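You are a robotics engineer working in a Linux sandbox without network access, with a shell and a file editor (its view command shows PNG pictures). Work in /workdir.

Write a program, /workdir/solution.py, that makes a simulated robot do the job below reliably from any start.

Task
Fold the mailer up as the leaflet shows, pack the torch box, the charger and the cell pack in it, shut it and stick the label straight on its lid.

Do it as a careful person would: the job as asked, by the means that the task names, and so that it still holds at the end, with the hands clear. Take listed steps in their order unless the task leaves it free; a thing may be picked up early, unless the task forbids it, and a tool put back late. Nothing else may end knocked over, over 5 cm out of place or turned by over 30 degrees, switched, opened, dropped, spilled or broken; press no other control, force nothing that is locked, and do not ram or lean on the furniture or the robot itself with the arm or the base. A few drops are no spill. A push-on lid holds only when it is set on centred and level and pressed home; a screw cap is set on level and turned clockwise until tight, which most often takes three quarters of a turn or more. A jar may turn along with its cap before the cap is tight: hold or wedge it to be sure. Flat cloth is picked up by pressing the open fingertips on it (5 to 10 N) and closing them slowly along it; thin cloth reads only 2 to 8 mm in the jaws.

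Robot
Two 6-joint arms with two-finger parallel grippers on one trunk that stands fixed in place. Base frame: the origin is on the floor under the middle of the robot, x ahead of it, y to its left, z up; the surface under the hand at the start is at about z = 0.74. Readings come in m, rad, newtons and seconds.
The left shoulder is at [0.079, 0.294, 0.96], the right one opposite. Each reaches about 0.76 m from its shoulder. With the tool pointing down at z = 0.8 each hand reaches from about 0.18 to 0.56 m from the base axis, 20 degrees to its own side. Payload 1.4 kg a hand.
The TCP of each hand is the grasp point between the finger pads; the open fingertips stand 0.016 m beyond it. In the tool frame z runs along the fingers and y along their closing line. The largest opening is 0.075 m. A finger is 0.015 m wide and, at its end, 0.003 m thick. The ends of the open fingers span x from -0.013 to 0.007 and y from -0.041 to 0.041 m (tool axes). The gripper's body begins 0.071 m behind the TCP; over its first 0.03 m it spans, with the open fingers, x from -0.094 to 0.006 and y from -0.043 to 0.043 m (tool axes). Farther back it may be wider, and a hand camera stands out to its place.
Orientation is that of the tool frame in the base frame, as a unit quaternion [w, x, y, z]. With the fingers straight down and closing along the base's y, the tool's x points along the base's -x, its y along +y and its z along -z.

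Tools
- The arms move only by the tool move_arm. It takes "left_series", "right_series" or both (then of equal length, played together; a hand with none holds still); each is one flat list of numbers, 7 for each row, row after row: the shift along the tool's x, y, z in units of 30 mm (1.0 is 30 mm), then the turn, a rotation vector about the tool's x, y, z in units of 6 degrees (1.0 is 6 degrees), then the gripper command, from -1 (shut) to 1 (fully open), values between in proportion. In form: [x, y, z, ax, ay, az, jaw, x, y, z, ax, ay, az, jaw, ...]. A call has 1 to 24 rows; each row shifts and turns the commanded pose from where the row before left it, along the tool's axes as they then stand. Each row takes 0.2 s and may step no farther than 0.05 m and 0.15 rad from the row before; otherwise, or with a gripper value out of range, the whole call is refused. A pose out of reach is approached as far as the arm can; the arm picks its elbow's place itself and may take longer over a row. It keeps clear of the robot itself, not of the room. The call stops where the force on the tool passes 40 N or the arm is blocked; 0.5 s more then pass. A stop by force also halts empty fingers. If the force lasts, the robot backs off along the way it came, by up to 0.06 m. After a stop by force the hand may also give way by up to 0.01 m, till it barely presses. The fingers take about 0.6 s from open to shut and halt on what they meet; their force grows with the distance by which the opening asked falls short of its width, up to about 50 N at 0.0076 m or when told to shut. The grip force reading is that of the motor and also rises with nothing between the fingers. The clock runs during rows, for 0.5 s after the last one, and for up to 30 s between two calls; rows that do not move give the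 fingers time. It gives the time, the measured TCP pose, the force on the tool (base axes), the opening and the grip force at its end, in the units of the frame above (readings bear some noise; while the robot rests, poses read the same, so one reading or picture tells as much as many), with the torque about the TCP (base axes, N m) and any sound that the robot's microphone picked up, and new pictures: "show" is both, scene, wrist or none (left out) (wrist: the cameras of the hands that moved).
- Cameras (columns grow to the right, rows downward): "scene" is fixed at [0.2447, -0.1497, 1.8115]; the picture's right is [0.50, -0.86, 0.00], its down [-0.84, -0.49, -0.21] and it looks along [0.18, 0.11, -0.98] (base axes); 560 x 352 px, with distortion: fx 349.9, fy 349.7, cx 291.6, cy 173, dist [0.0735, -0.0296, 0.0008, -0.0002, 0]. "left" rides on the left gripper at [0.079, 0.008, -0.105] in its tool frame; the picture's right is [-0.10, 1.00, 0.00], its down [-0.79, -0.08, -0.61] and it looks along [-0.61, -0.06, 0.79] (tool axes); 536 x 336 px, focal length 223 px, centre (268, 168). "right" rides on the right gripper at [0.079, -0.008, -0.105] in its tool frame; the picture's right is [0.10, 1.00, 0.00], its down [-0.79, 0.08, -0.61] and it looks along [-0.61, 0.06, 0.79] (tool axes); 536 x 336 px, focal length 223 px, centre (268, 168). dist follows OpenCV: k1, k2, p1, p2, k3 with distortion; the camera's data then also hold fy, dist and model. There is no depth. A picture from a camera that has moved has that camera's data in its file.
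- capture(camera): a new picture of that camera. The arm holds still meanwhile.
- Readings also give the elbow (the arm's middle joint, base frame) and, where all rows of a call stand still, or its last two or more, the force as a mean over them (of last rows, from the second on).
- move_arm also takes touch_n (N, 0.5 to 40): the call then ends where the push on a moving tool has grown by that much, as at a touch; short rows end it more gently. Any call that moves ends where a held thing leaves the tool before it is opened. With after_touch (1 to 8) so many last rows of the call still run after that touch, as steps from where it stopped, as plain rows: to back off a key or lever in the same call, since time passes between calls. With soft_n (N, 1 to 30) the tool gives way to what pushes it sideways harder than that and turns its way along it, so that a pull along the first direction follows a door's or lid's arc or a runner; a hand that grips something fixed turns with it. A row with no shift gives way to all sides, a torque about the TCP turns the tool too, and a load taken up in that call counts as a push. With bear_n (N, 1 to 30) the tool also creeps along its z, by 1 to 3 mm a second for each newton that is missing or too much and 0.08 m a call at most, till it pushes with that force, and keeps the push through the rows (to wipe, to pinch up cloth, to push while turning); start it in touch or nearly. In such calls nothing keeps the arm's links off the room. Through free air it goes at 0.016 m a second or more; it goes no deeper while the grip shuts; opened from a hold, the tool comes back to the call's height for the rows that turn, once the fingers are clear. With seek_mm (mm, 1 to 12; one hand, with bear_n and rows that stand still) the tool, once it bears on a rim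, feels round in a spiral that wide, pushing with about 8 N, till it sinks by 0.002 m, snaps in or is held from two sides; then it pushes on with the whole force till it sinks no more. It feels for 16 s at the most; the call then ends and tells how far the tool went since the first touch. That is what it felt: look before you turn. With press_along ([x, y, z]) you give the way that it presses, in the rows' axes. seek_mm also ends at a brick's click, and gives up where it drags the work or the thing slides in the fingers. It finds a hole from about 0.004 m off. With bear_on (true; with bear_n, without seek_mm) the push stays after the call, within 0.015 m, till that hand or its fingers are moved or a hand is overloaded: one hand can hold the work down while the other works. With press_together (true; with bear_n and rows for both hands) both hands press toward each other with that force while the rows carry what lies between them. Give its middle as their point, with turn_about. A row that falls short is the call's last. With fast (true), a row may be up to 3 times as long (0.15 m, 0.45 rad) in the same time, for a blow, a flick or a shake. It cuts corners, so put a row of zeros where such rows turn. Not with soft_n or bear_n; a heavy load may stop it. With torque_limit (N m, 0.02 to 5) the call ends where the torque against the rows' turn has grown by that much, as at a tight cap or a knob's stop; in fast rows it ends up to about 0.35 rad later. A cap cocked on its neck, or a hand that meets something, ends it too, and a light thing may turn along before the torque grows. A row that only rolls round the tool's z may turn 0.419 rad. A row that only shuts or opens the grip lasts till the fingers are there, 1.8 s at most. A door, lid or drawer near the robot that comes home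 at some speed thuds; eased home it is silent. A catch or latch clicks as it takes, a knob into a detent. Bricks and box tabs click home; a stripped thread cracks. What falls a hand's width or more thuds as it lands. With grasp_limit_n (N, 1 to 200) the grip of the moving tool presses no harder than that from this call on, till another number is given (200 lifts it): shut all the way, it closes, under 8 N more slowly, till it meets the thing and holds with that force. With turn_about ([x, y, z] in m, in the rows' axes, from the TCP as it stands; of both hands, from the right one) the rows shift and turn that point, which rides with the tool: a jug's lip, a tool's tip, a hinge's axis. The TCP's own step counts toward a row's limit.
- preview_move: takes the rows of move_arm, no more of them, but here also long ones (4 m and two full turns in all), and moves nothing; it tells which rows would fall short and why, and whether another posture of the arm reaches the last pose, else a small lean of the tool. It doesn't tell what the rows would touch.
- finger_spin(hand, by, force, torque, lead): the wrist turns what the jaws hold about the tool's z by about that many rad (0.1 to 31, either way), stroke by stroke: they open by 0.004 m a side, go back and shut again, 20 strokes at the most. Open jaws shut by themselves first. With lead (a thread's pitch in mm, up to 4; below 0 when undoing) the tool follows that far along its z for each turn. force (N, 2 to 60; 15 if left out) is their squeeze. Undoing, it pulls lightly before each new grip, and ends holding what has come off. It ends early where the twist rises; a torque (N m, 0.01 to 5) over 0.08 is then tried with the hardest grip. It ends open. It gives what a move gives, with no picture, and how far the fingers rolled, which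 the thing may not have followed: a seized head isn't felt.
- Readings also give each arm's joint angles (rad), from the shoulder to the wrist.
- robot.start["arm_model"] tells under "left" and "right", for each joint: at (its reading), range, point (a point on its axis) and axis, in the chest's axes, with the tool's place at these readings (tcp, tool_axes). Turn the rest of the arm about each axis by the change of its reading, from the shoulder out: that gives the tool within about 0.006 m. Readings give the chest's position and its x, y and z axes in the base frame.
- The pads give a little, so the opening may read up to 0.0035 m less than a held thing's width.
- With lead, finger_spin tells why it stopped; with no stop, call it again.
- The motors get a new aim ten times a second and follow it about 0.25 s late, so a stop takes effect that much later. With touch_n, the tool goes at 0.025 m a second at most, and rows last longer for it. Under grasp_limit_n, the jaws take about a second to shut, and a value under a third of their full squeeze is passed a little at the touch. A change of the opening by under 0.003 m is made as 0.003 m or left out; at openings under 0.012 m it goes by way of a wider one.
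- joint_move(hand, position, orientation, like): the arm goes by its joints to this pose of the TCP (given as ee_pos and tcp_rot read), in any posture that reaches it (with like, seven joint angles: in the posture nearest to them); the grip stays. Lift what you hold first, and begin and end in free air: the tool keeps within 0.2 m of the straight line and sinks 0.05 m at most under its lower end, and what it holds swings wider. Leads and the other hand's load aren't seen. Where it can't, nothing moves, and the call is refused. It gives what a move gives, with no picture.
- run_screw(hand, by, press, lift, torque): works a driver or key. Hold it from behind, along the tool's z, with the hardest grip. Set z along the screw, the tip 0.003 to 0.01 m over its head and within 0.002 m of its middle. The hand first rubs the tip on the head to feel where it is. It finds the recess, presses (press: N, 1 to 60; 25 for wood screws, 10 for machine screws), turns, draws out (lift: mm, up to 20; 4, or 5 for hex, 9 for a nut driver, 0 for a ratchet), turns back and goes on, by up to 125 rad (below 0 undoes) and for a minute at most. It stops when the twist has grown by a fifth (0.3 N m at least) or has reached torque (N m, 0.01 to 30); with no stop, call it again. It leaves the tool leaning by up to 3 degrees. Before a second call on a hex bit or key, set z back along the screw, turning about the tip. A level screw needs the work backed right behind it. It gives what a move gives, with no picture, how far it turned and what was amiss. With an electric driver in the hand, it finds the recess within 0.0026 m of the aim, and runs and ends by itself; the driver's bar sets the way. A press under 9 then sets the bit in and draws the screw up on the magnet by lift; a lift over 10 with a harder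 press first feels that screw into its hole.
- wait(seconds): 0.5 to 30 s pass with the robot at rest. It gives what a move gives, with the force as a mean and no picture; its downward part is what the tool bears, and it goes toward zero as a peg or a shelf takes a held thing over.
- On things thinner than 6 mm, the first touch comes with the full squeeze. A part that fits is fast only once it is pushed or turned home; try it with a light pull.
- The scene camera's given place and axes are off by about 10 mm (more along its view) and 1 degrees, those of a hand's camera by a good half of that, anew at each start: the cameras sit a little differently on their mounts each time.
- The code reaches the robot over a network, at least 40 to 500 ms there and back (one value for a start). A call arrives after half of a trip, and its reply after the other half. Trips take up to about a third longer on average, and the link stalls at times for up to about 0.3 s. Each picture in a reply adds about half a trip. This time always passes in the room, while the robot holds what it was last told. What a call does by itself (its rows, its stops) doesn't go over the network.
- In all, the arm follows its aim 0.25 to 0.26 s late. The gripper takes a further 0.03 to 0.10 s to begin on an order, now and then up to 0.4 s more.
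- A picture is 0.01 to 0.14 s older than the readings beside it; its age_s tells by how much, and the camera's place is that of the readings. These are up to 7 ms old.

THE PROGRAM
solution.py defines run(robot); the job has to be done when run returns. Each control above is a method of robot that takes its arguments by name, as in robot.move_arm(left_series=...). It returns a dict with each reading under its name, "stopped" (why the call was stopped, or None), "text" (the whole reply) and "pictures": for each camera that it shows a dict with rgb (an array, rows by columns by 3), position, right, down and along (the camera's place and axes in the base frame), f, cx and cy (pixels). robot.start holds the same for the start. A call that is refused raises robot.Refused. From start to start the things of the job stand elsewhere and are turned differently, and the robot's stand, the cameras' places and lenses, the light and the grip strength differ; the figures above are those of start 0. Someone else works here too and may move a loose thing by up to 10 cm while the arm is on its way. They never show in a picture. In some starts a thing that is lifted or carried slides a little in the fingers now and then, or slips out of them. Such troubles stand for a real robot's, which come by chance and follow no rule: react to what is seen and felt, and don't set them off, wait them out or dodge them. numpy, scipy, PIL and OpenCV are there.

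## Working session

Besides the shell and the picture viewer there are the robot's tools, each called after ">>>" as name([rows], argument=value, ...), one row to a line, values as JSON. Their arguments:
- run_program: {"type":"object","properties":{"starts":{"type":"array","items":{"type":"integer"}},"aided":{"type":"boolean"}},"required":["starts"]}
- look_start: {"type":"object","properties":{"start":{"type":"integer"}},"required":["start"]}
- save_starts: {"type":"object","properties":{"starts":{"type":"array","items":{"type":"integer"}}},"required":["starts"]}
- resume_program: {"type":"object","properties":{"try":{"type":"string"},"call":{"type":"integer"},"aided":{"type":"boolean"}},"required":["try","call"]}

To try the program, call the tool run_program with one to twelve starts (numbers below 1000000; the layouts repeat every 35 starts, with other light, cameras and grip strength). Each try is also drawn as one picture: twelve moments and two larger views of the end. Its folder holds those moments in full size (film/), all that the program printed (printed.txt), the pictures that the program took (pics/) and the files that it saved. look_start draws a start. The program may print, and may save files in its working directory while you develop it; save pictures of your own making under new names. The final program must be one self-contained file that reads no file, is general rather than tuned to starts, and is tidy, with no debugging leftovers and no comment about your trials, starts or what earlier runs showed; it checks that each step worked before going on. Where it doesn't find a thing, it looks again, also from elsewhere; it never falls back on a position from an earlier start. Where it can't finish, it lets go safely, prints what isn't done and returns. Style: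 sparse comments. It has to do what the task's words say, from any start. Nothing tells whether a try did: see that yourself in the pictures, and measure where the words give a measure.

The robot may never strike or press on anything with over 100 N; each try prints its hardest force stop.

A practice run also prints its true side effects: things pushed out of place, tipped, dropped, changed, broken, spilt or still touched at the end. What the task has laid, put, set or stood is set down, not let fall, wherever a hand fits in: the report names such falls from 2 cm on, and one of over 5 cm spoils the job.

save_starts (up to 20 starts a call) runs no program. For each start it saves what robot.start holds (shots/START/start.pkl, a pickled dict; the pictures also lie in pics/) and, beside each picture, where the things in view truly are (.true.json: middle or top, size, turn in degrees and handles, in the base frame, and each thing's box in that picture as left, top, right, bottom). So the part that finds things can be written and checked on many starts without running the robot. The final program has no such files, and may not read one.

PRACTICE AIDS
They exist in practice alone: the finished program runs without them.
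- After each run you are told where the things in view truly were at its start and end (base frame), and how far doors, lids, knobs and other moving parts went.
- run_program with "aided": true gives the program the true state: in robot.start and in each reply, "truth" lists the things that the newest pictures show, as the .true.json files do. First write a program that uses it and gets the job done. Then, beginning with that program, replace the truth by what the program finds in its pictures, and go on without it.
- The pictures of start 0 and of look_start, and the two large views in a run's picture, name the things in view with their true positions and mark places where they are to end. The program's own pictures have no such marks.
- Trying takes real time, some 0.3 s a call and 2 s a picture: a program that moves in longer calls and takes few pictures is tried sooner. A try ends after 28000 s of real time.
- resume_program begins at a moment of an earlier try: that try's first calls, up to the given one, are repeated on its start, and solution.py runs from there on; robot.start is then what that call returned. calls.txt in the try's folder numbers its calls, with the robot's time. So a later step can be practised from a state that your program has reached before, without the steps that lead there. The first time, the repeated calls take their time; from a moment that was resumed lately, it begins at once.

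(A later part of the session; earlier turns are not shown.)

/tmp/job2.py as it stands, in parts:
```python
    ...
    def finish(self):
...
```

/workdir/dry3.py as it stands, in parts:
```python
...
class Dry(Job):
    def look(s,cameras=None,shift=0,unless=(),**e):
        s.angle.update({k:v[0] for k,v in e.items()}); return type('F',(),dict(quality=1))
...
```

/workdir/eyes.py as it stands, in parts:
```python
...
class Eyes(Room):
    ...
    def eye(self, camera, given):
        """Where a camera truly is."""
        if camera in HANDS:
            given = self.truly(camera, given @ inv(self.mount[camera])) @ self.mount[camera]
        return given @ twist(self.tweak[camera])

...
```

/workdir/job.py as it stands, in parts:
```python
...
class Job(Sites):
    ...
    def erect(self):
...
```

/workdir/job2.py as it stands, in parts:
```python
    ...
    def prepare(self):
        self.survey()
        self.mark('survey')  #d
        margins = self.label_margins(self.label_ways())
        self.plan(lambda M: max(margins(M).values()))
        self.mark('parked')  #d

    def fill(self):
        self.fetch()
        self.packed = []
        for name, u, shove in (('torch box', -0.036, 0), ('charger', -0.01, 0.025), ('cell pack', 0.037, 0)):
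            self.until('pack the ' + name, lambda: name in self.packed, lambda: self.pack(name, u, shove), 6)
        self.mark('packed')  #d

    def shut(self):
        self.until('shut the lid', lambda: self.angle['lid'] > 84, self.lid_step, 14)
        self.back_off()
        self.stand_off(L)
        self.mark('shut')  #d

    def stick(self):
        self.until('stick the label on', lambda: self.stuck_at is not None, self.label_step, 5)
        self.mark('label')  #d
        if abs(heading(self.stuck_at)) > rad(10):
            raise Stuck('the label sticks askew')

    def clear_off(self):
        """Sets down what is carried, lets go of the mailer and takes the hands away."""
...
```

```bash
cd /workdir && cat job.py
```

```text
# The hand's lean along a back ear's way round its hinge, with the back wall at 55 and at 90 degrees.
EAR_ANGLES = (-18, 25, 70, 105, 140, 180)
EAR_TURNS = vec([(62, 14, -59), (30, 42, -59), (33, 51, -35), (28, 48, -9), (26, 45, 11), (26, 42, 30)],
                [(84, 14, -59), (48, 39, -50), (62, 52, -39), (43, 55, 2), (21, 42, 23), (11, 16, 44)])

# Rolling a side flap: the hand's swing and lean, its opening, the outer fingertip (mm), and its push inward and down (N).
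ROLL = [(62, 40, 70, -135, 16, 36, 0, 0), (62, 40, 70, -100, 16, 38, 4, 0), (45, 43, 62, -100, 17, 38, 4, 4), (25, 47, 55, -100, 19, 35, 4, 6),
        (10, 50, 48, -100, 22, 28, 3, 8), (0, 50, 38, -100, 24, 22, 2, 9), (0, 50, 27, -100, 24, 21, 1, 7)]
ON_EARS = 0.55 * TIP + 0.45 * PALM
SAG = rad(11)


def sprung(side):
    """A side flap's hinges when it has been rolled in and has sprung open again."""
    return {side + 'o': 52, side + 't': 41, side + 'i': 70}


class Job(Sites):
    backed, stuck_at = False, None

    def until(self, what, done, step, tries=3):
        for _ in range(tries):
            if done():
                return
            step()
        if not done():
            raise Stuck('could not ' + what)

    def land(self, hand, u, v, turn, finger=0):
        self.go(hand, self.at(hand, u, v, 16, turn, finger), step=0.02)
        self.go(hand, self.at(hand, u, v, -8, turn, finger), step=0.005, rest=1)
        return self.tip(hand, finger)[2]

    def pin(self, hand, u, v, turn, force=20):
        """Presses the blank on the table with a fingertip; true if it bears."""
        self.land(hand, u, v, turn)
        self.go(hand, self.pushing(hand, self.pose(hand), -EZ * force), step=0.012, tries=0)
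        self.say('pin', hand)  #d
        if spread(self.cmd[hand], self.pose(hand)) < 0.015:
            self.unpin(hand)
            return False
        return True

    def unpin(self, hand, rise=0.04):
        self.go(hand, [raised(self.pose(hand), 0.003), raised(self.pose(hand), rise)], step=0.02)

    def on_panel(self, name, u, v, z=1.5, **angles):
        """Where a point of the flat blank now is (mm)."""
        return apply(fold({**self.angle, **angles})[name], vec(u, v, z) / 1000) * 1000

    def lift_ear(self):
        """Drags the left back ear up by its edge."""
        turn, finger, v = (90, 15, -12), 35, 85
        at = lambda u, z: self.at(L, u, v, z, turn, finger)
        z = self.land(L, -165, v, turn, finger)
        self.go(L, [at(-165, z - 3), at(-121, z - 3)], step=0.008)
        self.go(L, [at(-117, z + 20), at(-105, z + 45)])
        self.go(L, at(-175, z + 45), step=0.02)
        self.look(['scene', L], 3, eLB=(15, 10), B=(0, 2))
        self.say('ear', L, z)  #d

    def raise_back(self):
        """Turns the back wall up a little by its ear, and presses the ear flat again."""
        pin = (-25, 25, (90, 22, -15))
        self.travel_both((self.at(L, -165, 85, 50, (90, 15, -12), 35), 0.07), (self.at(R, *pin[:2], 50, pin[2]), 0))
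        if not (self.unmoved() and self.pin(R, *pin)):
            return
        self.until('lift an ear', lambda: self.angle['eLB'] > 12, self.lift_ear, 4)
        turn, finger, v = (90, -8, -42), 20, 92
        self.go(L, (self.at(L, -190, v, 40, turn, finger), 0.04))
        z = self.land(L, -172, v, turn, finger)
        self.go(L, [self.at(L, u, v, z + 1, turn, finger) for u in (-165, -116)], step=0.008)
        G = self.at(L, -104, v, z + 12, turn)
        self.go(L, (G, 0), step=0.004, rest=3, grasp_limit_n=30)
        self.say('grip', L, z)  #d
        swing = lambda a: self.M @ fold({'B': a})['B'] @ inv(self.M) @ G
        self.go(L, [swing(a) for a in (15, 30, 45, 60, 45, 25)], step=0.008, turn=0.08)
        self.go(L, [(swing(25), 0.02), swing(25), swing(25) @ frame(-EZ * 0.07)], step=0.015)
        self.say('swung')  #d
        press = lambda v, z: self.at(L, -138, v, z, (90, 5, -20))
        self.go(L, [(press(74, 65), 0), press(74, 35)])
        self.go(L, press(77, 4), step=0.008, rest=1)
        self.say('flat', L)  #d
        self.go(L, [press(76, 40), press(85, 80)])
        self.unpin(R)
        self.look(B=(16, 8), eLB=(5, 8))
        self.say('raised')  #d

    def behind_lid(self, a, force=0, out=0):
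        """A finger behind the lid, on its way round the back wall's hinge."""
        s, c, r = np.sin(rad(a)), np.cos(rad(a)), np.interp(a, [50, 100], [135, 112])
        turn = (90, np.interp(a, [0, 60], [20, 0]), np.interp(a, [25, 60], [-55, -70]))
        return self.at(L, np.interp(a, [0, 60], [-80, -58]) - out, 61.5 + r * c, r * s + 3, turn, 0, (0, -force * s, force * c))

    def leave_lid(self, *angles):
        exits = [T for T in (self.behind_lid(angles[-1], out=out) for out in (125, 100, 70, 40)) if self.reach(L, T) > 0.004]
        self.go(L, [self.behind_lid(a) for a in angles] + exits[:1], step=0.025)

    def fold_back(self):
        """Gets a finger under the lid and lays the back wall well over."""
        turn, first = (0, -7, 36), max(1, self.angle['B'] - 30)
        v = next((v for v in (-42, -36, -30) if self.reach(R, forcing(R, self.at(R, -50, v, 0, turn), -EZ * 20, TIP)) > 0.004), -24)
        self.travel_both((raised(self.behind_lid(first, out=110), 0.04), 0), (self.at(R, -50, v, 50, turn), 0))
        if not (self.unmoved() and self.pin(R, -50, v, turn)):
            return
        self.go(L, [self.behind_lid(first + 6, out=95), self.behind_lid(first, out=80), self.behind_lid(first)], step=0.01)
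        self.say('in', L)  #d
        self.go(L, [self.behind_lid(a, a / 40 * (a > 50)) for a in (10, 20, 30, 45, 60, 75, 90, 105, 120, 135) if a > first], step=0.02, rest=1)
        self.say(135, L)  #d
        self.leave_lid(120, 100, 80, 60, 45)
        self.unpin(R)
        self.look(shift=10, B=(65, 10), lid=(5, 6), tuck=(0, 4), eLB=(5, 6), eRB=(0, 3), wL=(5, 6))
        self.say('back')  #d

    def tip_over(self):
        """Lays the mailer on its back."""
        B = self.angle['B']

        def lid(a, before=5, u=-20):
            s, c = np.sin(rad(a)), np.cos(rad(a))
            return self.at(L, u, 61.5 + 140 * c - before * s, 140 * s + before * c, (90, 42, 0))
        self.stand_off(R)
        self.travel(L, lid(B, 70, -40), 0)
        self.go(L, lid(B, 20))
        self.go(L, [lid(a) for a in (B - 15, B - 30, 20)], step=0.012)
        self.go(L, [self.at(L, -30, 160, 190, (90, 42, 0)), self.at(L, -220, 100, 230, (70, 30, 0))], step=0.04)
        self.look(shift=10, floor=(B - 6, 8), B=(B - 6, 8), lid=(0, 4))
        self.say('over')  #d

    def on_front(self, hand, bend=90, tilt=0, back=0):
        return self.at(hand, *self.on_panel('F', -62, -95.5, floor=tilt, F=bend), (0, 27, 90 - tilt - bend)) @ frame(-EZ * back)

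    def fold_front(self):
        """Takes the front wall of the mailer that lies on its back, and brings it down upright."""
        self.until('tip the mailer over', lambda: self.angle['floor'] > 30, self.tip_over)
        t, F, B = (self.angle[k] for k in ('floor', 'F', 'B'))
        self.stand_off(L)
        self.travel(R, self.on_front(R, F, t, 0.07), 0.075)
        self.go(R, self.on_front(R, F, t), step=0.025)
        self.go(R, (self.on_front(R, F, t), 0), rest=4, grasp_limit_n=30)
        self.say('grip', R)  #d
        if not self.holds(R, 0.003, 0.002):
            self.go(R, [(self.on_front(R, F, t), 0.075)] * 3 + [self.on_front(R, F, t, 0.07)])
            self.look(shift=15, otherwise={'floor': 0}, floor=(t, 15), B=(B, 8))
            return
        way, start = [], self.M
        for s in (0.2, 0.4, 0.6, 0.8, 1):
            self.M = blend(start, self.sites['left ears'], s * s)
            way.append(self.on_front(R, F + s * (90 - F), t * (1 - s) ** 1.7))
        way += [self.on_front(R, a) for a in (100, 110, 120, 128) if self.reach(R, self.on_front(R, a)) > 0.004]
        self.go(R, way, step=0.02, rest=1)
        self.say('over', len(way), R)  #d
        self.go(R, [*way[:4:-1], self.on_front(R, 80), self.on_front(R)], step=0.02)
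        self.settle(R, self.on_front(R))
        self.say('down', R)  #d
        self.holder, self.grip = R, inv(self.M) @ self.on_front(R)
        self.follow()
        self.look(shift=8, otherwise={}, F=(90, 3), B=(B, 8), floor=(0, 2))
        self.take_hold(R)

    def hold_front(self, hand):
        """Takes the upright front wall, over from the other hand if that holds it."""
        self.travel(hand, self.on_front(hand, back=0.07), 0.04)
        if not (self.holder or self.unmoved()):
            return
        self.go(hand, self.on_front(hand), step=0.02)
        self.settle(hand, self.on_front(hand), 1)
        self.go(hand, (self.cmd[hand], 0), rest=4, grasp_limit_n=30)
        self.say('taken', hand)  #d
        if not self.holds(hand, 0.003, 0.002):
            self.let_go(hand, 0.04, 0.07)
            self.look()
            return
        if self.holder:
            self.let_go(self.holder, 0.03, 0.07)
        self.take_hold(hand)

    def take_hold(self, hand):
        self.holder, self.grip = hand, inv(self.M) @ self.pose(hand)

    def follow(self):
        """The held mailer is where the hand has got to."""
        T = self.M @ self.grip
        D = self.pose(self.holder) @ inv(T)
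        self.M = frame((apply(D, T[:3, 3]) - T[:3, 3]) * [1, 1, 0]) @ about(T[:3, 3], EZ * rotvec(D[:3, :3])[2]) @ self.M

    def carry(self, stage):
        """Slides the held mailer to a stage's site."""
        goal, hand = self.sites[stage], self.holder
        for near in (0.012, 0.025):
            if spread(self.M, goal) > near:
                if spread(self.M, goal) > 0.04:
                    self.stand_off(OTHER[hand])
                self.go(hand, [raised(blend(self.M, goal, s) @ self.grip, 0.002) for s in (0.25, 0.5, 0.75, 1)], step=0.02)
                self.settle(hand, goal @ self.grip)
                self.follow()
                self.look(shift=12)
                self.say('carried', goal, hand)  #d
                self.take_hold(hand)

    def hold_side(self, hand, v=-8, z=25, lean=32):
        at = lambda z: self.at(hand, -95, v, z, (90, lean, 0))
        while lean > 10 and min(self.reach(hand, at(z)), self.reach(hand, at(95))) < 0.002:
            lean -= 7
        self.travel(hand, at(95), 0.034)
        if self.holder or self.unmoved():
            self.go(hand, at(z), step=0.02)
            self.go(hand, (at(z), 0), rest=6, grasp_limit_n=30)
            self.say('hold', hand)  #d
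            if self.holds(hand, 0.0095, 0.004):
                self.take_hold(hand)
            else:
                self.let_go(hand, 0.034)
                self.look()

    def steady(self, hand, *grip):
        """Makes this hand the one that holds the box, by its side wall."""
        before = self.holder
        self.until('take hold of a side wall', lambda: self.holder == hand, lambda: self.hold_side(hand, *grip))
        if before == OTHER[hand]:
            self.let_go(before, 0.03)

    def bracing(self, level, force):
        """The holder's command against a push on the box (N, in the mailer's frame)."""
        return self.pushing(self.holder, level, -self.M[:3, :3] @ force)

    def let_go(self, hand, jaw=0.04, back=0):
        T = self.pose(hand)
        self.go(hand, [T, (T, jaw), T, T, T @ frame(-EZ * back) if back else raised(T, 0.075)], step=0.025)
        if self.holder == hand:
            self.holder = None

    def round_ear(self, hand, wall, psi, rho=None):
        """A finger on an ear that stands at the angle psi."""
        v, rho = (np.interp(psi, [30, 110], [87, 80]), rho or 42) if wall == 'B' else (-91.5, rho or 38)
        turn = (0, 32, np.interp(psi, [0, 90], [10, 0]))
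        if wall == 'B':
            turns = EAR_TURNS[0] + (EAR_TURNS[1] - EAR_TURNS[0]) * np.clip((self.angle['B'] - 55) / 35, 0, 1)
            turn = [np.interp(psi, EAR_ANGLES, column) for column in turns.T]
        u, v, z = self.on_panel(wall, -95 - rho * np.cos(rad(psi)), v, 1.5 + rho * np.sin(rad(psi)))
        return self.at(hand, u, v + max(0, 15 - z), max(z, 15), turn)

    def fold_ear(self, hand, wall):
        name = f'e{hand[0].upper()}{wall}'
        way = lambda *a: self.round_ear(hand, wall, *a)
        first = max(self.angle[name] - 22, -18) if wall == 'B' else self.angle[name] - 30
        if wall == 'B':
            self.travel(hand, raised(way(first + 8, 100), 0.02), 0)
            self.go(hand, [way(first + 6, 85), way(first)], step=0.01)
            self.say('behind', hand)  #d
        else:
            self.travel(hand, raised(way(first), 0.06), 0)
        arc = np.linspace(first, 184 if wall == 'B' else 190, 11)
        for part in (arc[:5], arc[5:]):
            if self.stopped or spread(self.pose(hand), self.cmd[hand]) > 0.028:
                self.say('blocked', hand)  #d
                self.go(hand, [self.pose(hand), self.pose(hand) @ frame(-EZ * 0.08)], step=0.02)
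                self.follow()
                self.look(CAMERAS, 10, hand, B=(self.angle['B'], 10), **{name: (self.angle[name], 15)})
                return
            self.go(hand, [way(a) for a in part], step=0.012)
            self.say('arc', spread(self.pose(hand), self.cmd[hand]), hand)  #d
        self.go(hand, [way(160), way(130), way(130) @ frame(-EZ * 0.08) if wall == 'B' else raised(way(130), 0.06)], step=0.02)
        self.follow()
        self.look(['scene', hand], 3, hand, B=(self.angle['B'] - 4, 8), **{name: (88, 12)})
        self.say('off')  #d

    def fold_ears(self, hand):
        for wall in 'BF':
            self.until('fold in an ear', lambda: self.angle[f'e{hand[0].upper()}{wall}'] > 72, lambda: self.fold_ear(hand, wall))

    def hold_ears(self):
        """The right hand sets the back wall upright by its ear, which brings its palm down on the front ear."""
        def swing(a, lean):
            return self.M @ fold({'B': a - 96})['B'] @ inv(self.M) @ self.at(R, -95, 30, 12, (90, 53 + lean, 0))
        self.until('fold in an ear', lambda: self.angle['eRF'] > 82, lambda: self.fold_ear(R, 'F'))
        B = self.angle['B']
        lean = next((a for a in (0, 10, 20) if all(self.reach(R, swing(B, a) @ frame(-EZ * d)) > 0.004 for d in (0, 0.07))), 30)
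        self.travel(R, swing(B, lean) @ frame(-EZ * 0.07), 0.036)
        self.go(R, swing(B, lean), step=0.015)
        self.settle(R, swing(B, lean), 1)
        self.go(R, (self.cmd[R], 0), rest=4, grasp_limit_n=40)
        self.say('ear held', lean, R, self.hinge_z())  #d
        if self.holds(R, 0.003, 0.002):
            way = [self.pushing(R, swing(B + s * (96 - 1.5 * lean - B), lean), -EZ * 3 * s) for s in (0.25, 0.5, 0.75, 1)]
            self.go(R, way, step=0.008, turn=0.07)
            self.say('swung', R, self.hinge_z())  #d
            if not lean:
                self.go(R, self.pushing(R, swing(96, 0), -EZ * 14, ON_EARS), step=0.012, rest=2)
                self.follow()
                self.look(shift=4, B=(88, 8), F=(90, 3))
                self.say('palm', R, self.hinge_z())  #d
                if self.angle['B'] > 82:
                    self.let_go(L, 0.04, 0.07)
                    self.take_hold(R)
                    return
        self.let_go(R, 0.036, 0.075)
        self.follow()
        self.look(B=(58, 12), eRF=(86, 8))

    def ease_wing(self, hand):
        """Pushes a wing back, out of the side flap's way."""
        def at(angle):
            a = rad(angle)
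            return self.at(hand, *self.on_panel('lid', -87 - 41 * np.cos(max(a, 0)), 195, 41 * np.sin(a) + 6), (90, 55, 0))
        name = 'w' + hand[0].upper()
        first = min(self.angle[name], 70) + 35
        self.travel(hand, frame(-self.M[:3, 1] * 0.02) @ at(first), 0)
        self.go(hand, [at(a) for a in np.linspace(first, -48, 5)] + [at(40)], step=0.012)
        self.angle.update({name: 0, 'lid': self.angle['lid'] - 6})
        self.say('eased', hand)  #d

    def under_flap(self, hand, a, r=100, jaw=0):
        turn = (90, np.interp(a, [15, 65], [25, 40]), -60)
        return self.at(hand, -101 - r * np.cos(rad(a)), 16, 2 + r * np.sin(rad(a)), turn, -jaw / 2), jaw / 1000

    def raise_flap(self, hand):
        """The holder tilts the mailer, so that a finger gets under the side flap; the jaws then open beneath it."""
        n, level, under = hand[0].upper(), self.cmd[self.holder], lambda *a: self.under_flap(hand, *a)
        tilted = about(apply(self.M, EX * 0.099 * SIDE[hand]), self.M[:3, 1] * rad(8) * SIDE[hand]) @ level
        first = np.clip(self.angle[n + 'o'] - 12, 0, 50)
        self.travel(hand, *under(12 + first, 165))
        self.move(**{hand: under(3.5 + first, 160), self.holder: tilted}, step=0.015, rest=1)
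        self.say('tilted', hand)  #d
        self.go(hand, under(6 + first, 105), step=0.015)
        self.say('in', hand)  #d
        self.move(**{hand: [under(20 + 0.6 * first), under(35 + 0.3 * first)], self.holder: level}, step=0.015)
        self.go(hand, [under(50), under(65)] + [under(65, 100, jaw) for jaw in (14, 28, 42, 56, 70)], step=0.015)
        self.follow()
        self.look(['scene', hand], 3, **{n + 'o': (58, 12)}, **{n + p: (max(self.angle[n + p], 9), 8) for p in 'ti'})
        self.say('up', hand)  #d

    def bear(self, force):
        """The right hand bears on the ears, with a grip that lets them turn."""
        self.go(R, self.pushing(R, self.pose(R), -EZ * force, ON_EARS), step=0.012, rest=3, grasp_limit_n=14)
        return apply(self.pose(R), ON_EARS)[2]

    def ease_walls(self):
        """Lets the front and back walls lean out a little: the side wall's top only just fits between them."""
        low = self.bear(14)
        self.say('borne', R)  #d
        for force in (3, 1, 0, -1):
            high = self.bear(force)
            self.say('ease', high - low, R)  #d
            if high > low + 0.0022:
                break

    def roll_side(self, hand):
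        """One finger stands behind the outer wall, the other rolls the rest of the flap over it and down; true if it went down."""
        n, holder, heavier = hand[0].upper(), self.holder, 0
        if hand == L or self.angle['w' + n] > 7:
            self.ease_wing(hand)
        self.raise_flap(hand)
        if self.angle[n + 'o'] < 35:
            return False
        if hand == L:
            self.ease_walls()
        level = self.cmd[holder]
        for k, (side, lean, jaw, u, v, z, inward, down) in enumerate(ROLL):
            for _ in range(3):
                way = self.at(hand, u, v, z, (90, lean, -side), jaw / 2, (inward, 0, -down - heavier)), jaw / 1000
                self.insist(**{hand: way, holder: self.bracing(level, EX * SIDE[hand] * inward)}, step=0.012)
                self.say(side, jaw, heavier, hand)  #d
                got = self.tip(hand, jaw / 2)
                heavier = np.clip(heavier + 0.2 * (got[2] - z), -4, 9) if down else 0
                if got[2] < z + 8 or not down:
                    break
            caught = k == 1 and self.tip(hand)[0] < -104
            if caught:
                break
        self.go(holder, level, step=0.012)
        rolled = not caught and got[2] < z + 16
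        if not rolled:
            self.go(holder, (level, 0), grasp_limit_n=40)
            self.go(hand, [self.pose(hand), self.under_flap(hand, 75, 120, 70), self.under_flap(hand, 60, 170, 70)], step=0.015)
        self.follow()
        if not rolled:
            self.look(otherwise=sprung(n), **{n + 'o': (55, 20), n + 't': (15, 20), n + 'i': (10, 20), 'w' + n: (20, 15)})
            self.say('not rolled', caught)  #d
        return rolled

    def lock(self, hand):
        """Pinches the rolled wall and presses its tabs home with the palm."""
        at = lambda z, force=0, point=PALM: self.at(hand, -95, 24, z, (90, 50, 0), 0, (0, 0, -force), point)
        n, clicks = hand[0].upper(), self.clicks
        for _ in range(5):
            for squeeze in (25, 35, 48, 48, 48):
                self.insist(**{hand: (at(21), 0)}, step=0.008, rest=6, grasp_limit_n=squeeze)
                self.say('pinch', squeeze, hand)  #d
                if self.width(hand) < 0.0108:
                    break
            if self.width(hand) < 0.004:
                break
            for force in (8, 16, 22, 27) if self.width(hand) < 0.013 else ():
                self.go(hand, (at(14, force), 0), step=0.01, rest=5, grasp_limit_n=10)
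                self.say('palm', force, hand)  #d
                if self.clicks > clicks + 1 or self.stopped:
                    break
                if hand == L and force == 16:
                    self.bear(12)
            if self.clicks > clicks:
                break
            if hand == L:
                self.ease_walls()
            self.go(hand, [at(20), (at(20), 0.032), at(20), at(18, 12, TIP)], step=0.012, rest=2)
            self.say('again', hand)  #d
        self.go(hand, [at(20), (at(20), 0.034), at(20), raised(at(20), 0.07)], step=0.02)
        if hand == L and self.clicks == clicks:
            self.go(R, (self.cmd[R], 0), grasp_limit_n=40)
        self.follow()
        hinges = {n + 'o': (90, 8), n + 't': (82, 8), n + 'i': (98, 12), f'e{n}F': (90, 2), f'e{n}B': (90, 2)}
        self.look(otherwise=sprung(n) if self.clicks < clicks + 2 else {}, B=(88, 5), F=(89, 3), **hinges)
        self.say('locked', self.clicks - clicks)  #d

    def lock_side(self, hand):
        n = hand[0].upper()

        def step():
            if self.roll_side(hand):
                self.lock(hand)
        self.until('lock a side wall', lambda: self.angle[n + 't'] + self.angle[n + 'i'] > 165, step, 4)

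    def back_step(self):
        if self.angle['B'] > 10:
            self.fold_back()
        elif spread(self.M, self.sites['flat']) < 0.018:
            self.raise_back()
        else:
            self.slide(self.sites['flat'])

    def erect(self):
        self.until('fold up the back wall', lambda: self.angle['B'] > 50, self.back_step, 20)
        self.mark('back')  #d
        self.until('fold up the front wall', lambda: self.holder == R, self.fold_front)
        self.mark('front')  #d
        self.fold_ears(L)
        self.until('take over the front wall', lambda: self.holder == L, lambda: self.hold_front(L))
        self.carry('right ears')
        self.fold_ears(R)
        self.mark('ears')  #d
        self.carry('left side')
        self.until('set the back wall upright', lambda: self.holder == R, self.hold_ears, 5)
        self.mark('upright')  #d
        self.lock_side(L)
        self.mark('left')  #d
        self.steady(L)
        self.carry('right side')
        self.lock_side(R)
        self.mark('right')  #d
```

```bash
cd /workdir && cat sites.py dry3.py lg.sh ll.sh
```

```text
WALLS = {'F': 90, 'B': 42}
# Pairs of notches that cage the flat blank between two fingertips: each tip's place (mm) and its way out.
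NOTCHES = [[(s * u, v, s * 0.7, 0.7), (-s * 156.5, -68, -s * 0.7, -0.7)] for u, v in ((156.5, 68), (87.5, 245)) for s in (1, -1)]
NOTCHES.append([(s * 104, 127.8, s * 1.5, 0.55) for s in (1, -1)])
HOLD_FRONT, HOLD_SIDE = [(-62, -61, 36, (0, 27, 0)), (-100, -61, 110, (0, 27, 0))], [(-95, -8, 25, (90, 32, 0))]
HOLD_EARS = [(-95, 30, 85, (90, 53, 0)), (-95, 50, 100, (90, 0, 0)), (-130, -6, -32, (90, 42, 7))]
AT_EARS = [(-185, 80, 14, (62, 14, -58)), (-133, 56, 27, (32, 42, -58)), (-128, -80, 42, (0, 32, 10)), (-128, -80, 92, (0, 32, 10))]
AT_SIDE = [(-153, -90, -65, (86, 25, 11)), (-265, 16, 14, (90, 25, -58)), (-190, 16, 22, (90, 25, -62)),
           (-75, 24, -8, (90, 46, 0)), (-95, 24, 90, (90, 50, 0))]
AT_WINGS = [(-80, 20, 146, (102, 30, 0)), (-149, 62, 189, (0, 30, 0)), (-146, 54, 135, (0, 57, 0)), (-97, -34, 36, (90, 46, 0)), (-37, 0, 110, (90, 35, 0))]
AT_LID = [(-37, 62, 239, (0, 47, 0)), (-19, 104, 176, (6, 51, 80)), (6, 60, 234, (0, 59, -8)), (40, 34, 90, (90, 5, -28))]
# Each stage: where the mailer would best lie, its hinges, and the left and right hands' most telling poses.
STAGES = {
    'flat': ((0.38, 0.05), {}, [(-175, 92, 53, (90, -8, -42)), (-190, 92, 10, (90, -8, -42)), (-59, -41, 57, (90, 0, -68)),
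                                (-30, 160, 190, (90, 42, 0)), (-175, 196, 10, (90, 20, -55))],
             [(-63, -78, -47, (0, -6, 25)), (-25, 25, 30, (90, 22, -15)), (-90, -55, 190, (0, 27, 34))]),
    'left ears': ((0.39, 0.03), WALLS, AT_EARS + HOLD_FRONT, HOLD_FRONT + [(-62, -42, 28, (0, 27, -35))]),
    'right ears': ((0.39, 0.05), WALLS, HOLD_FRONT, AT_EARS),
    'left side': ((0.45, 0.05), {**WALLS, 'B': 90}, AT_SIDE + HOLD_FRONT, HOLD_EARS),
    'right side': ((0.45, 0.08), {**WALLS, 'B': 90, 'Lo': 90, 'Lt': 90, 'Li': 90}, HOLD_SIDE, AT_SIDE),
    'packing': ((0.42, 0.01), {**WALLS, 'B': 90, **{s + p: 90 for s in 'LR' for p in 'oti'}},
                AT_WINGS + AT_LID, AT_WINGS + [(-45, 70, 35, (90, 4, -38)), (-10, -62, 120, (0, 10, 68))])}


def card_balls(M, angles):
    """Small balls all over the card."""
    out = []
    for T, corners in zip(frames(M, angles), CORNERS):
        low, high = corners.min(0), corners.max(0)
        us, vs = (np.linspace(low[k], high[k], int((high[k] - low[k]) / 0.025) + 2) for k in (0, 1))
        out.append(apply(T, [[u, v, 0] for u in us for v in vs]))
    return np.pad(np.vstack(out), ((0, 0), (0, 1)))


def least(cost, starts, steps):
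    runs = [minimize(cost, x, method='Nelder-Mead', options=dict(initial_simplex=np.vstack([x, x + np.diag(steps)]), maxfev=90)) for x in starts]
    return min(runs, key=lambda run: run.fun).x


class Sites(Hands):
    """Plans where the mailer lies at each stage, and gets it there."""

    def crowding(self, card, arms=NOTHING):
        """How badly the card and the arms come up against what cannot be moved."""
        balls = np.vstack([card, arms])
        gaps = [block_gap(balls, self.things['feeder'], SIZE['feeder']).min() - 0.01, self.foot - (balls[:, 0] + balls[:, 3]).max() + 0.008,
                card[:, 0].min() - 0.16, (balls[:, 1] - balls[:, 3]).min() - self.wall]
        return sum(max(0, 0.02 - g) + 15 * max(0, 0.01 - g) for g in gaps)

    def site(self, stage, margin=lambda M: 1):
        """The best place for a stage, and the balls that the card and the arms fill there; `margin` is one more to be kept."""
        home, angles, *specs = STAGES[stage]
        poses = [(hand, inv(self.M) @ self.at(hand, *spec)) for hand, some in zip(HANDS, specs) for spec in some]
        card = card_balls(np.eye(4), angles)

        def filled(M):
            return placed(M, card), np.vstack([body(hand, M @ T, 0.05) for hand, T in poses])

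        def cost(p):
            M = flat(*p)
            reach = np.array([self.reach(hand, M @ T) for hand, T in poses] + [margin(M)])
            strain = np.maximum(0.022 - reach, 0).sum() + 5 * np.maximum(0.004 - reach, 0).sum()
            return strain + self.crowding(*filled(M)) + 0.4 * (((p - [*home, -np.pi / 2]) * [1.5, 1, 0.3]) ** 2).sum()
        grid = [vec(home[0] + x, y, rad(yaw)) for x in (0, -0.03) for y in np.arange(-0.06, 0.3, 0.04) for yaw in (-90, -80)]
        p = least(cost, sorted(grid, key=cost)[:2], [0.015, 0.02, -0.08])
        self.say('site', stage, flat(*p), cost(p), min(self.reach(hand, flat(*p) @ T) for hand, T in poses), self.crowding(*filled(flat(*p))), margin(flat(*p)))  #d
        return flat(*p), np.vstack(filled(flat(*p)))

    def strokes(self, goal):
        """The flat blank's places on its way to the goal."""
        turn = wrap(heading(goal) - heading(self.M))
        count, card, way = int(abs(turn) / 0.7) + 1, card_balls(np.eye(4), {}), [self.M]
        for k in range(1, count):
            def place(p):
                return flat(*p, heading(self.M) + turn * k / count) @ frame(-EY * 0.06)

            def cost(p):
                swept = [place(p), blend(way[-1], place(p), 0.5), blend(place(p), goal, 0.5 if k == count - 1 else 0)]
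                return sum(self.crowding(placed(M, card)) for M in swept) + 0.4 * norm(p - [0.44, 0.06]) ** 2
            way.append(place(least(cost, [apply(way[-1], EY * 0.06)[:2]], [0.02, 0.03])))
        return way[1:] + [goal]

    def plan(self, last_margin):
        """Chooses the sites and clears the items out of them."""
        self.sites, keep_out = {}, []
        for stage in STAGES:
            self.sites[stage], balls = self.site(stage, last_margin) if stage == 'packing' else self.site(stage)
            keep_out.append(balls)
        way = [self.M] + self.strokes(self.sites['flat'])
        keep_out += [card_balls(blend(A, B, s), {}) for A, B in zip(way, way[1:]) for s in (0.25, 0.5, 0.75, 1)]
        self.keep_out = np.vstack(keep_out)
        for name in sorted(ITEMS, key=lambda name: self.things[name][0, 3]):
            self.park(name, self.keep_out[self.keep_out[:, 2] - self.keep_out[:, 3] < TABLE + 0.05])

    def in_notch(self, M, notch, turn, z=-9, out=0):
        u, v, du, dv = notch
        return frame(apply(M, vec(u + out * du, v + out * dv, z) / 1000) - turn @ TIP, turn)

    def caging(self, places, notches):
        """The margin with which the hands can follow two notches through some places, and each hand's notch and turn."""
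        notches = sorted(notches, key=lambda notch: -apply(places[1], vec(*notch[:2], 0) / 1000)[1])
        plan, margins = {}, []
        for hand, notch in zip(HANDS, notches):
            x, y, _ = apply(places[1], vec(*notch[:2], 0) / 1000) - shoulder(hand)
            best = (-9, None)
            for k, (off, lean) in enumerate((off, lean) for off in (0, -45, 45, -90, 90) for lean in (20, 32, 44)):
                turn = ori(deg(np.arctan2(y, x)) + off * SIDE[hand], lean)
                if best[0] < 0.025 - 3e-4 * k:
                    poses = [self.in_notch(M, notch, turn, z) for M in places for z in (0, 50)]
                    best = max(best, (min(self.fits(hand, poses, 0), 0.025) - 3e-4 * k, turn), key=lambda b: b[0])
            plan[hand] = notch, best[1]
            margins.append(best[0])
        margins += [gap(*(body(h, self.in_notch(M, *plan[h])) for h in HANDS)) - 0.03 for M in places]
        return min(margins), plan

    def stroke(self, goal):
        end, offers = self.strokes(goal)[0], []
        for share in (1, 0.7, 0.45, 0.25):
            places = [blend(self.M, end, share * s) for s in (0, 0.5, 1)]
            offers += [(*self.caging(places, notches), places[2]) for notches in NOTCHES]
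            best = max(offers, key=lambda offer: offer[0] - 0.006 * (offer[1][L][0] in NOTCHES[-1]))
            if best[0] > 0.008:
                break
        self.say('stroke', share, best[0], best[2])  #d
        return best[1:]

    def slide(self, goal):
        """Slides the flat blank toward the goal, between two fingertips that stand in notches of its outline."""
        plan, end = self.stroke(goal)

        def both(*way):
            return {h: [self.in_notch(M, *plan[h], *more) for M, *more in way] for h in HANDS}
        self.travel_both(*[(self.in_notch(self.M, *plan[h], 50, 10), 0) for h in HANDS])
        if not self.unmoved():
            return
        self.move(**both((self.M, 14, 10)), step=0.02)
        self.move(**both((self.M, -9, 10), (self.M, -9, -2)), step=0.005)
        self.move(**both(*[(blend(self.M, end, s),) for s in np.linspace(0.2, 1, 5)]), step=0.012, rest=1)
        aim = end
        for k in range(3):
            self.M = frame(np.mean([(self.pose(h) - self.in_notch(aim, *plan[h]))[:3, 3] for h in HANDS], 0) * [1, 1, 0]) @ aim
            self.look(shift=10)
            self.say('lag', self.M, *[self.tip(h) * [SIDE[h], 1, 1] - [*plan[h][0][:2], 0] for h in HANDS])  #d
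            caged = all(norm((self.pose(h) - self.in_notch(self.M, *plan[h]))[:2, 3]) < 0.03 for h in HANDS)
            if k == 2 or not (caged and 0.009 < spread(self.M, end) < 0.05):
                break
            aim = end @ inv(self.M) @ aim
            self.move(**both((aim,)), step=0.008, rest=1)
        self.move(**{h: [raised(self.pose(h), z) for z in (0.002, 0.015, 0.09)] for h in HANDS}, step=0.02)
        if self.look() < 0.5:
            for hand in HANDS:
                self.stand_off(hand)
            self.find_blank()
        self.say('slid', end)  #d

    def unmoved(self):
        """Whether the mailer still lies where the hands were sent to."""
        before = self.M
        self.look()
        return spread(before, self.M) < 0.015

    def approach(self, left=None, right=None):
        """Brings the hands up to the mailer, and anew if it was moved meanwhile."""
        for _ in range(4):
            for hand, goal in zip(HANDS, (left, right)):
                if goal:
                    self.travel(hand, *goal())
            if self.unmoved():
                return
        raise Stuck('the mailer does not stay in its place')
# kinematic dry run of the whole job on the layouts: python dry3.py 1 2 3
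exec(open('tp.py').read().split("if __name__")[0])
exec(compile(open('job.py').read()+open('job2.py').read(),'job','exec'))
import traceback, collections
RESTS=[]; _forcing=forcing
def forcing(hand,T,force,point):
    C=_forcing(hand,T,force,point); base=next((r for c,r in RESTS[::-1] if np.allclose(c,T,atol=1e-6)),T); RESTS.append((C,base)); del RESTS[:-60]; return C
class Fake:
    truth={}
    def __init__(s,st):
        s.start=st; s.r=dict(st); s.low=collections.defaultdict(lambda:1); s.n=0; s.rows=0
        s.cmd={h:frame(st[h+'_ee_pos'],Rot.from_quat(np.roll(st[h+'_tcp_rot'],-1)).as_matrix()) for h in HANDS}
    def move_arm(s,**k):
        names=[f.name for f in traceback.extract_stack() if f.filename in('job','hands.py','sites.py') and f.name not in('<lambda>','until','erect','finish','approach','settle','step','lid_step','back_step','lock_side','fold_ears')]
        r=s.r=dict(s.r,text='',stopped=None); s.n+=1
        for h in HANDS:
            rows=np.reshape(k.get(h+'_series',[]),(-1,7)); s.rows+=len(rows)
            for row in rows:
                s.cmd[h]=s.cmd[h]@twist(np.r_[row[:3]*.03,rad(row[3:6]*6)])
                key=(names[0] if names else '?',h[0]); s.low[key]=min(s.low[key],s.j.reach(h,s.cmd[h]))
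            if len(rows):
                if spread(s.cmd[h],s.j.cmd[h])>.002: print('LAG',names,h,spread(s.cmd[h],s.j.cmd[h]))
                T=next((b for c,b in RESTS[::-1] if spread(c,s.cmd[h])<.001),s.cmd[h])
                T=raised(T,max(0,TABLE-apply(T,TIP)[2]))
                w=(row[6]+1)*.0375
                if w==0 and ('grasp_limit_n' in k or r[h+'_width']<.06 and s.grip.get(h)):
                    if 'grasp_limit_n' in k: s.grip[h]=s.item if 'pick' in names else .009 if {'lock','hold_side'}&set(names) else .0026
                    w=s.grip[h]
                else: s.grip[h]=0
                r[h+'_width']=w; r[h+'_ee_pos']=T[:3,3]; r[h+'_tcp_rot']=np.roll(Rot.from_matrix(T[:3,:3]).as_quat(),1)
                if 'lock' in names and k.get('grasp_limit_n')==10 and norm((s.cmd[h]-T)[:3,3])>.075: r['text']='heard: click, click'
        return r
    grip={}
    def wait(s,**k): return s.r
class Dry(Job):
    def look(s,cameras=None,shift=0,unless=(),**e):
        s.angle.update({k:v[0] for k,v in e.items()}); return type('F',(),dict(quality=1))
    def find(s,n): return s.things[n]
    def spot(s,n,*a): return s.things[n]
    def pick(s,h,n,G): s.robot.item=span(n,G); return Job.pick(s,h,n,G)
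    def say(s,*a,**k):
        if a[0]=='ROUTE': print('ROUTE',a[1][0],'%.0f'%(a[2]*1000),[f.name for f in traceback.extract_stack() if f.filename=='job'][-1:],end=' ')
        if a[0]=='label': print('label',a[1:4],'%.0f'%(a[4]*1000),end=' ')
    variant=(6,3,40)
    hinge_z=mark=record=true_place=off=label_state=lambda *a,**k:None
if __name__=='__main__':
  for i in map(int,sys.argv[1:]):
    k=setup(i); j=Dry(Fake(k.robot.start)); j.robot.j=j; t=time.process_time()
    for a in 'foot things M angle wall level bare'.split(): setattr(j,a,getattr(k,a))
    print(i,end=' ')
    try:
        for h in HANDS: j.stand_off(h)
        j.prepare(); j.erect(); j.finish()
    except Stuck as e: print('STUCK',e,end=' ')
    print({'%s.%s'%k:round(v*1000) for k,v in j.robot.low.items() if v<.003},'calls',j.robot.n,'rows',j.robot.rows,'cpu %.0f'%(time.process_time()-t),flush=True)
#!/bin/bash
# lg.sh RUN FROM [TO] : compact log
grep -vE "site |parking|^  File|^    [a-z~^ ]" runs/$1/log.txt | sed -n "/$2/,/${3:-NEVER}/p" | sed -E 's/ \(1 is at the shoulder\)//; s/; the commanded pose is now the measured one//' | cut -c1-${W:-170}
#!/bin/bash
# ll.sh RUN FROM TO : log without the settled hinges
W=400 ./lg.sh $1 "$2" "$3" | sed -E 's/ e[LR][FB]=(8[5-9]|9[0-4])\b//g; s/ F=(8[7-9]|9[0-2])\b//; s/ [LR]o=(89|90|91)\b//g' | if [ -n "$LID" ]; then sed -E 's/ [LR]i=(9[0-9]|10[0-6])\b//g; s/ [LR]t=(7[4-9]|8[0-9]|90)\b//g; s/ B=(8[8-9]|9[0-2])\b//; s/ [LR][oit][+-][0-9]+//g; s/ e[LR][FB][+-][0-9]+//g'; else cat; fi | cut -c1-${C:-150}
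```

```bash
cd /workdir && python - <<'P'
s=open('dry3.py').read()
s=s.replace("""    def look(s,cameras=None,shift=0,unless=(),**e):
        s.angle.update({k:v[0] for k,v in e.items()}); return type('F',(),dict(quality=1))""","""    def look(s,cameras=None,shift=0,spare=None,otherwise=None,**e):
        s.angle.update({k:v[0] for k,v in e.items()}); return 1
    def survey(s): pass
    def see_label(s,P): return np.eye(4)""")
s=s.replace("j.prepare(); j.erect(); j.finish()","j.prepare(); j.erect(); j.fill(); j.shut(); j.stick(); j.clear_off()")
open('dry3.py','w').write(s)
P
nproc; (for i in 1 2 9 30; do timeout 500 python dry3.py $i > v/dry_$i.txt 2>&1 & done; wait); tail -n 12 v/dry_{1,2,9,30}.txt | cut -c1-400
```

```text
2
==> v/dry_1.txt <==
1 label ((-1, 0), 45, 88) 31 {'fold_ear.r': -12} calls 278 rows 2652 cpu 21

==> v/dry_2.txt <==
2 ROUTE l 3 ['tip_over'] label ((-1, 10), 35, 88) 33 {} calls 288 rows 2835 cpu 25

==> v/dry_9.txt <==
9 label ((-1, 10), 35, 88) 33 {} calls 277 rows 2680 cpu 23

==> v/dry_30.txt <==
30 label ((-1, 30), 35, 80) 27 {} calls 288 rows 2661 cpu 20
```

```bash
cd /workdir && ./b.sh && mkdir -p old/v11 && cp lib.py card.py see.py world.py eyes.py hands.py sites.py job.py job2.py devh.py old/v11/ && python -c "import ast;ast.parse(open('solution.py').read())"
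```

```text
built
```

>>> run_program(starts=[0,2,3,4,5,9,10,13,15,21,30,31], aided=true)

```text
start 0: the program ran to its end; ended at 981 s after 543 calls; force stops 0; side effects: none; picture: runs/111_start0/film.png
truly, at the start (base frame, m): mailer middle [0.419, 0.027, 0.741], turned -66.0 degrees; torch box middle [0.417, 0.414, 0.753], turned -135.0 degrees; mailer inside top [0.423, 0.028, 0.743], turned -66.0 degrees; charger middle [0.429, 0.304, 0.751], turned -2.0 degrees; cell pack middle [0.34, -0.338, 0.752], turned -29.0 degrees; label middle [0.506, -0.351, 0.815], turned -66.0 degrees; mailer left inner wall middle [0.339, 0.209, 0.741], turned to 0.0 degrees (shut 90.0, open 0.0); mailer left wall top middle [0.353, 0.178, 0.741], turned to 0.0 degrees (shut 90.0, open 0.0); mailer left outer wall middle [0.367, 0.146, 0.741], turned to 0.0 degrees (shut 90.0, open 0.0); mailer right front ear middle [0.384, -0.122, 0.741], turned to -0.0 degrees (shut 90.0, open 0.0); mailer left front ear middle [0.286, 0.102, 0.741], turned to -0.0 degrees (shut 90.0, open 0.0); mailer left back ear middle [0.454, 0.176, 0.741], turned to 0.0 degrees (shut 90.0, open 0.0); mailer front wall middle [0.334, -0.01, 0.741], turned to 0.0 degrees (shut 90.0, open 0.0); mailer right outer wall middle [0.471, -0.092, 0.741], turned to 0.0 degrees (shut 90.0, open 0.0); mailer right wall top middle [0.485, -0.124, 0.741], turned to 0.0 degrees (shut 90.0, open 0.0); mailer right inner wall middle [0.499, -0.156, 0.741], turned to 0.0 degrees (shut 90.0, open 0.0)
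truly, at the end (base frame, m): mailer middle [0.421, 0.018, 0.741], turned -92.0 degrees; label middle [0.429, 0.002, 0.804], turned -91.0 degrees; mailer left wall top middle [0.425, 0.114, 0.805], turned to 82.2 degrees (shut 90.0, open 0.0); label feeder middle [0.538, -0.337, 0.777], turned -66.0 degrees; mailer left outer wall middle [0.425, 0.117, 0.773], turned to 89.6 degrees (shut 90.0, open 0.0); mailer left inner wall middle [0.425, 0.11, 0.774], turned to 97.0 degrees (shut 90.0, open 0.0); mailer left lid wing middle [0.425, 0.104, 0.779], turned to 94.2 degrees (shut 90.0, open 0.0); black lead middle [0.374, 0.595, 0.743]; black plug middle [0.486, 0.567, 0.746], turned -90.0 degrees; mailer right wall top middle [0.418, -0.077, 0.805], turned to 81.6 degrees (shut 90.0, open 0.0); mailer right outer wall middle [0.417, -0.08, 0.773], turned to 89.6 degrees (shut 90.0, open 0.0); mailer right inner wall middle [0.418, -0.073, 0.774], turned to 97.7 degrees (shut 90.0, open 0.0); black plug middle [0.486, 0.623, 0.746], turned -90.0 degrees; mailer front wall middle [0.359, 0.021, 0.773], turned to 89.3 degrees (shut 90.0, open 0.0); mailer lid middle [0.422, 0.018, 0.802], turned to 91.1 degrees (shut 90.0, open 0.0); mailer back wall middle [0.482, 0.016, 0.773], turned to 91.1 degrees (shut 90.0, open 0.0)
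truly, parts that move: mailer left inner wall turns from 90 (shut) to 0 (open) degrees: 0 at the start, 0 to 107.3 on the way, 97 at the end; mailer left wall top turns from 90 (shut) to 0 (open) degrees: 0 at the start, 0 to 99.7 on the way, 82.2 at the end; mailer left outer wall turns from 90 (shut) to 0 (open) degrees: 0 at the start, 0 to 90.4 on the way, 89.6 at the end; mailer right front ear turns from 90 (shut) to 0 (open) degrees: -0 at the start, -0 to 171 on the way, 89.5 at the end; mailer left front ear turns from 90 (shut) to 0 (open) degrees: -0 at the start, -0 to 172 on the way, 89.5 at the end; mailer left back ear turns from 90 (shut) to 0 (open) degrees: 0 at the start, -1.7 to 165 on the way, 89.6 at the end; mailer front wall turns from 90 (shut) to 0 (open) degrees: 0 at the start, 0 to 124.6 on the way, 89.3 at the end; mailer right outer wall turns from 90 (shut) to 0 (open) degrees: 0 at the start, 0 to 90.4 on the way, 89.6 at the end

start 2: the program ran to its end; ended at 1015 s after 542 calls; force stops 1, the hardest at 41 N; side effects: none; picture: runs/111_start2/film.png
truly, at the start (base frame, m): mailer middle [0.336, 0.163, 0.741], turned -119.0 degrees; torch box middle [0.293, 0.424, 0.753], turned 32.0 degrees; mailer inside top [0.339, 0.161, 0.743], turned -119.0 degrees; charger middle [0.584, 0.303, 0.751], turned -155.0 degrees; cell pack middle [0.312, -0.197, 0.752], turned -94.0 degrees; label middle [0.456, -0.188, 0.815], turned -117.0 degrees; mailer right inner wall middle [0.239, -0.012, 0.741], turned to 0.0 degrees (shut 90.0, open 0.0); mailer right wall top middle [0.256, 0.018, 0.741], turned to 0.0 degrees (shut 90.0, open 0.0); mailer left front ear middle [0.315, 0.314, 0.741], turned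 to -0.0 degrees (shut 90.0, open 0.0); mailer front wall middle [0.255, 0.207, 0.741], turned to 0.0 degrees (shut 90.0, open 0.0); mailer right outer wall middle [0.273, 0.049, 0.741], turned to 0.0 degrees (shut 90.0, open 0.0); mailer right back ear middle [0.357, 0.011, 0.741], turned to 0.0 degrees (shut 90.0, open 0.0); mailer left outer wall middle [0.399, 0.276, 0.741], turned to 0.0 degrees (shut 90.0, open 0.0); mailer left wall top middle [0.416, 0.307, 0.741], turned to 0.0 degrees (shut 90.0, open 0.0); mailer right front ear middle [0.196, 0.1, 0.741], turned to -0.0 degrees (shut 90.0, open 0.0); mailer left inner wall middle [0.432, 0.337, 0.741], turned to 0.0 degrees (shut 90.0, open 0.0)
truly, at the end (base frame, m): mailer middle [0.415, 0.06, 0.741], turned -86.0 degrees; label middle [0.425, 0.04, 0.804], turned -87.0 degrees; mailer left wall top middle [0.409, 0.155, 0.805], turned to 78.7 degrees (shut 90.0, open 0.0); mailer left outer wall middle [0.409, 0.159, 0.773], turned to 89.7 degrees (shut 90.0, open 0.0); label feeder middle [0.488, -0.205, 0.777], turned -118.0 degrees; mailer left inner wall middle [0.409, 0.152, 0.775], turned to 100.5 degrees (shut 90.0, open 0.0); mailer lid middle [0.416, 0.06, 0.802], turned to 91.1 degrees (shut 90.0, open 0.0); mailer front wall middle [0.353, 0.056, 0.773], turned to 89.3 degrees (shut 90.0, open 0.0); mailer right wall top middle [0.421, -0.035, 0.805], turned to 81.1 degrees (shut 90.0, open 0.0); mailer right outer wall middle [0.422, -0.038, 0.773], turned to 89.6 degrees (shut 90.0, open 0.0); mailer right inner wall middle [0.421, -0.031, 0.775], turned to 98.2 degrees (shut 90.0, open 0.0); black plug middle [0.436, 0.667, 0.746], turned -90.0 degrees; black lead middle [0.324, 0.695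, 0.743]; black plug middle [0.436, 0.723, 0.746], turned -90.0 degrees
truly, parts that move: mailer right inner wall turns from 90 (shut) to 0 (open) degrees: 0 at the start, 0 to 108.2 on the way, 98.2 at the end; mailer right wall top turns from 90 (shut) to 0 (open) degrees: 0 at the start, 0 to 99.3 on the way, 81.1 at the end; mailer left front ear turns from 90 (shut) to 0 (open) degrees: -0 at the start, -0 to 171.7 on the way, 89.6 at the end; mailer front wall turns from 90 (shut) to 0 (open) degrees: 0 at the start, 0 to 123.9 on the way, 89.3 at the end; mailer right outer wall turns from 90 (shut) to 0 (open) degrees: 0 at the start, 0 to 90.4 on the way, 89.6 at the end; mailer right back ear turns from 90 (shut) to 0 (open) degrees: 0 at the start, -2.7 to 172 on the way, 89.6 at the end; mailer left outer wall turns from 90 (shut) to 0 (open) degrees: 0 at the start, 0 to 90.4 on the way, 89.7 at the end; mailer left wall top turns from 90 (shut) to 0 (open) degrees: 0 at the start, 0 to 89.6 on the way, 78.7 at the end

start 3: the program ran to its end; ended at 537 s after 449 calls; force stops 0; side effects: none; picture: runs/111_start3/film.png
truly, at the start (base frame, m): mailer middle [0.362, 0.15, 0.741], turned -92.0 degrees; torch box middle [0.518, 0.392, 0.753], turned -113.0 degrees; mailer inside top [0.366, 0.15, 0.743], turned -92.0 degrees; charger middle [0.264, 0.378, 0.751], turned -3.0 degrees; cell pack middle [0.292, -0.135, 0.752], turned -99.0 degrees; label middle [0.488, -0.214, 0.815], turned -67.0 degrees; mailer right front ear middle [0.266, 0.031, 0.741], turned to -0.0 degrees (shut 90.0, open 0.0); mailer right inner wall middle [0.355, -0.049, 0.741], turned to 0.0 degrees (shut 90.0, open 0.0); mailer right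 wall top middle [0.356, -0.015, 0.741], turned to 0.0 degrees (shut 90.0, open 0.0); mailer right outer wall middle [0.357, 0.02, 0.741], turned to 0.0 degrees (shut 90.0, open 0.0); mailer left outer wall middle [0.367, 0.28, 0.741], turned to 0.0 degrees (shut 90.0, open 0.0); mailer left front ear middle [0.275, 0.275, 0.741], turned to -0.0 degrees (shut 90.0, open 0.0); mailer left wall top middle [0.368, 0.315, 0.741], turned to 0.0 degrees (shut 90.0, open 0.0); mailer front wall middle [0.269, 0.153, 0.741], turned to 0.0 degrees (shut 90.0, open 0.0); mailer left inner wall middle [0.369, 0.349, 0.741], turned to 0.0 degrees (shut 90.0, open 0.0); mailer left back ear middle [0.458, 0.269, 0.741], turned to 0.0 degrees (shut 90.0, open 0.0)
truly, at the end (base frame, m): mailer middle [0.363, 0.15, 0.742], turned -92.0 degrees; torch box middle [0.533, 0.487, 0.753], turned -68.0 degrees; mailer inside top [0.367, 0.15, 0.743], turned -92.0 degrees; charger middle [0.323, 0.523, 0.751], turned -47.0 degrees; cell pack middle [0.356, -0.192, 0.752], turned 109.0 degrees; label middle [0.488, -0.214, 0.815], turned -67.0 degrees; mailer left inner wall middle [0.372, 0.349, 0.742], turned to -0.0 degrees (shut 90.0, open 0.0); mailer left wall top middle [0.37, 0.315, 0.742], turned to 0.1 degrees (shut 90.0, open 0.0); mailer left outer wall middle [0.369, 0.28, 0.742], turned to -0.0 degrees (shut 90.0, open 0.0); mailer left front ear middle [0.277, 0.276, 0.742], turned to 0.0 degrees (shut 90.0, open 0.0); mailer left back ear middle [0.46, 0.269, 0.742], turned to 0.0 degrees (shut 90.0, open 0.0); mailer front wall middle [0.271, 0.154, 0.742], turned to 0.0 degrees (shut 90.0, open 0.0); label feeder middle [0.521, -0.2, 0.777], turned -67.0 degrees;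 mailer back wall middle [0.456, 0.146, 0.742], turned to -0.0 degrees (shut 90.0, open 0.0); mailer left lid wing middle [0.553, 0.253, 0.742], turned to 0.0 degrees (shut 90.0, open 0.0); mailer lid middle [0.548, 0.142, 0.742], turned to 0.0 degrees (shut 90.0, open 0.0)
truly, parts that move: mailer right front ear turns from 90 (shut) to 0 (open) degrees: -0 at the start, -0 to -0 on the way, 0 at the end; mailer right inner wall turns from 90 (shut) to 0 (open) degrees: 0 at the start, 0 to 0 on the way, -0 at the end; mailer right wall top turns from 90 (shut) to 0 (open) degrees: 0 at the start, 0 to 0 on the way, -0 at the end; mailer right outer wall turns from 90 (shut) to 0 (open) degrees: 0 at the start, 0 to 0 on the way, 0 at the end; mailer left outer wall turns from 90 (shut) to 0 (open) degrees: 0 at the start, 0 to 0 on the way, -0 at the end; mailer left front ear turns from 90 (shut) to 0 (open) degrees: -0 at the start, -0 to -0 on the way, 0 at the end; mailer left wall top turns from 90 (shut) to 0 (open) degrees: 0 at the start, 0 to 0.1 on the way, 0.1 at the end; mailer front wall turns from 90 (shut) to 0 (open) degrees: 0 at the start, 0 to 0 on the way, 0 at the end
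Stopped: could not fold up the back wall. Not done: fold up the mailer; pack the three items; shut the lid; stick the label straight on

start 4: the program ran to its end; ended at 573 s after 296 calls; force stops 3, the hardest at 40 N; side effects: none; picture: runs/111_start4/film.png
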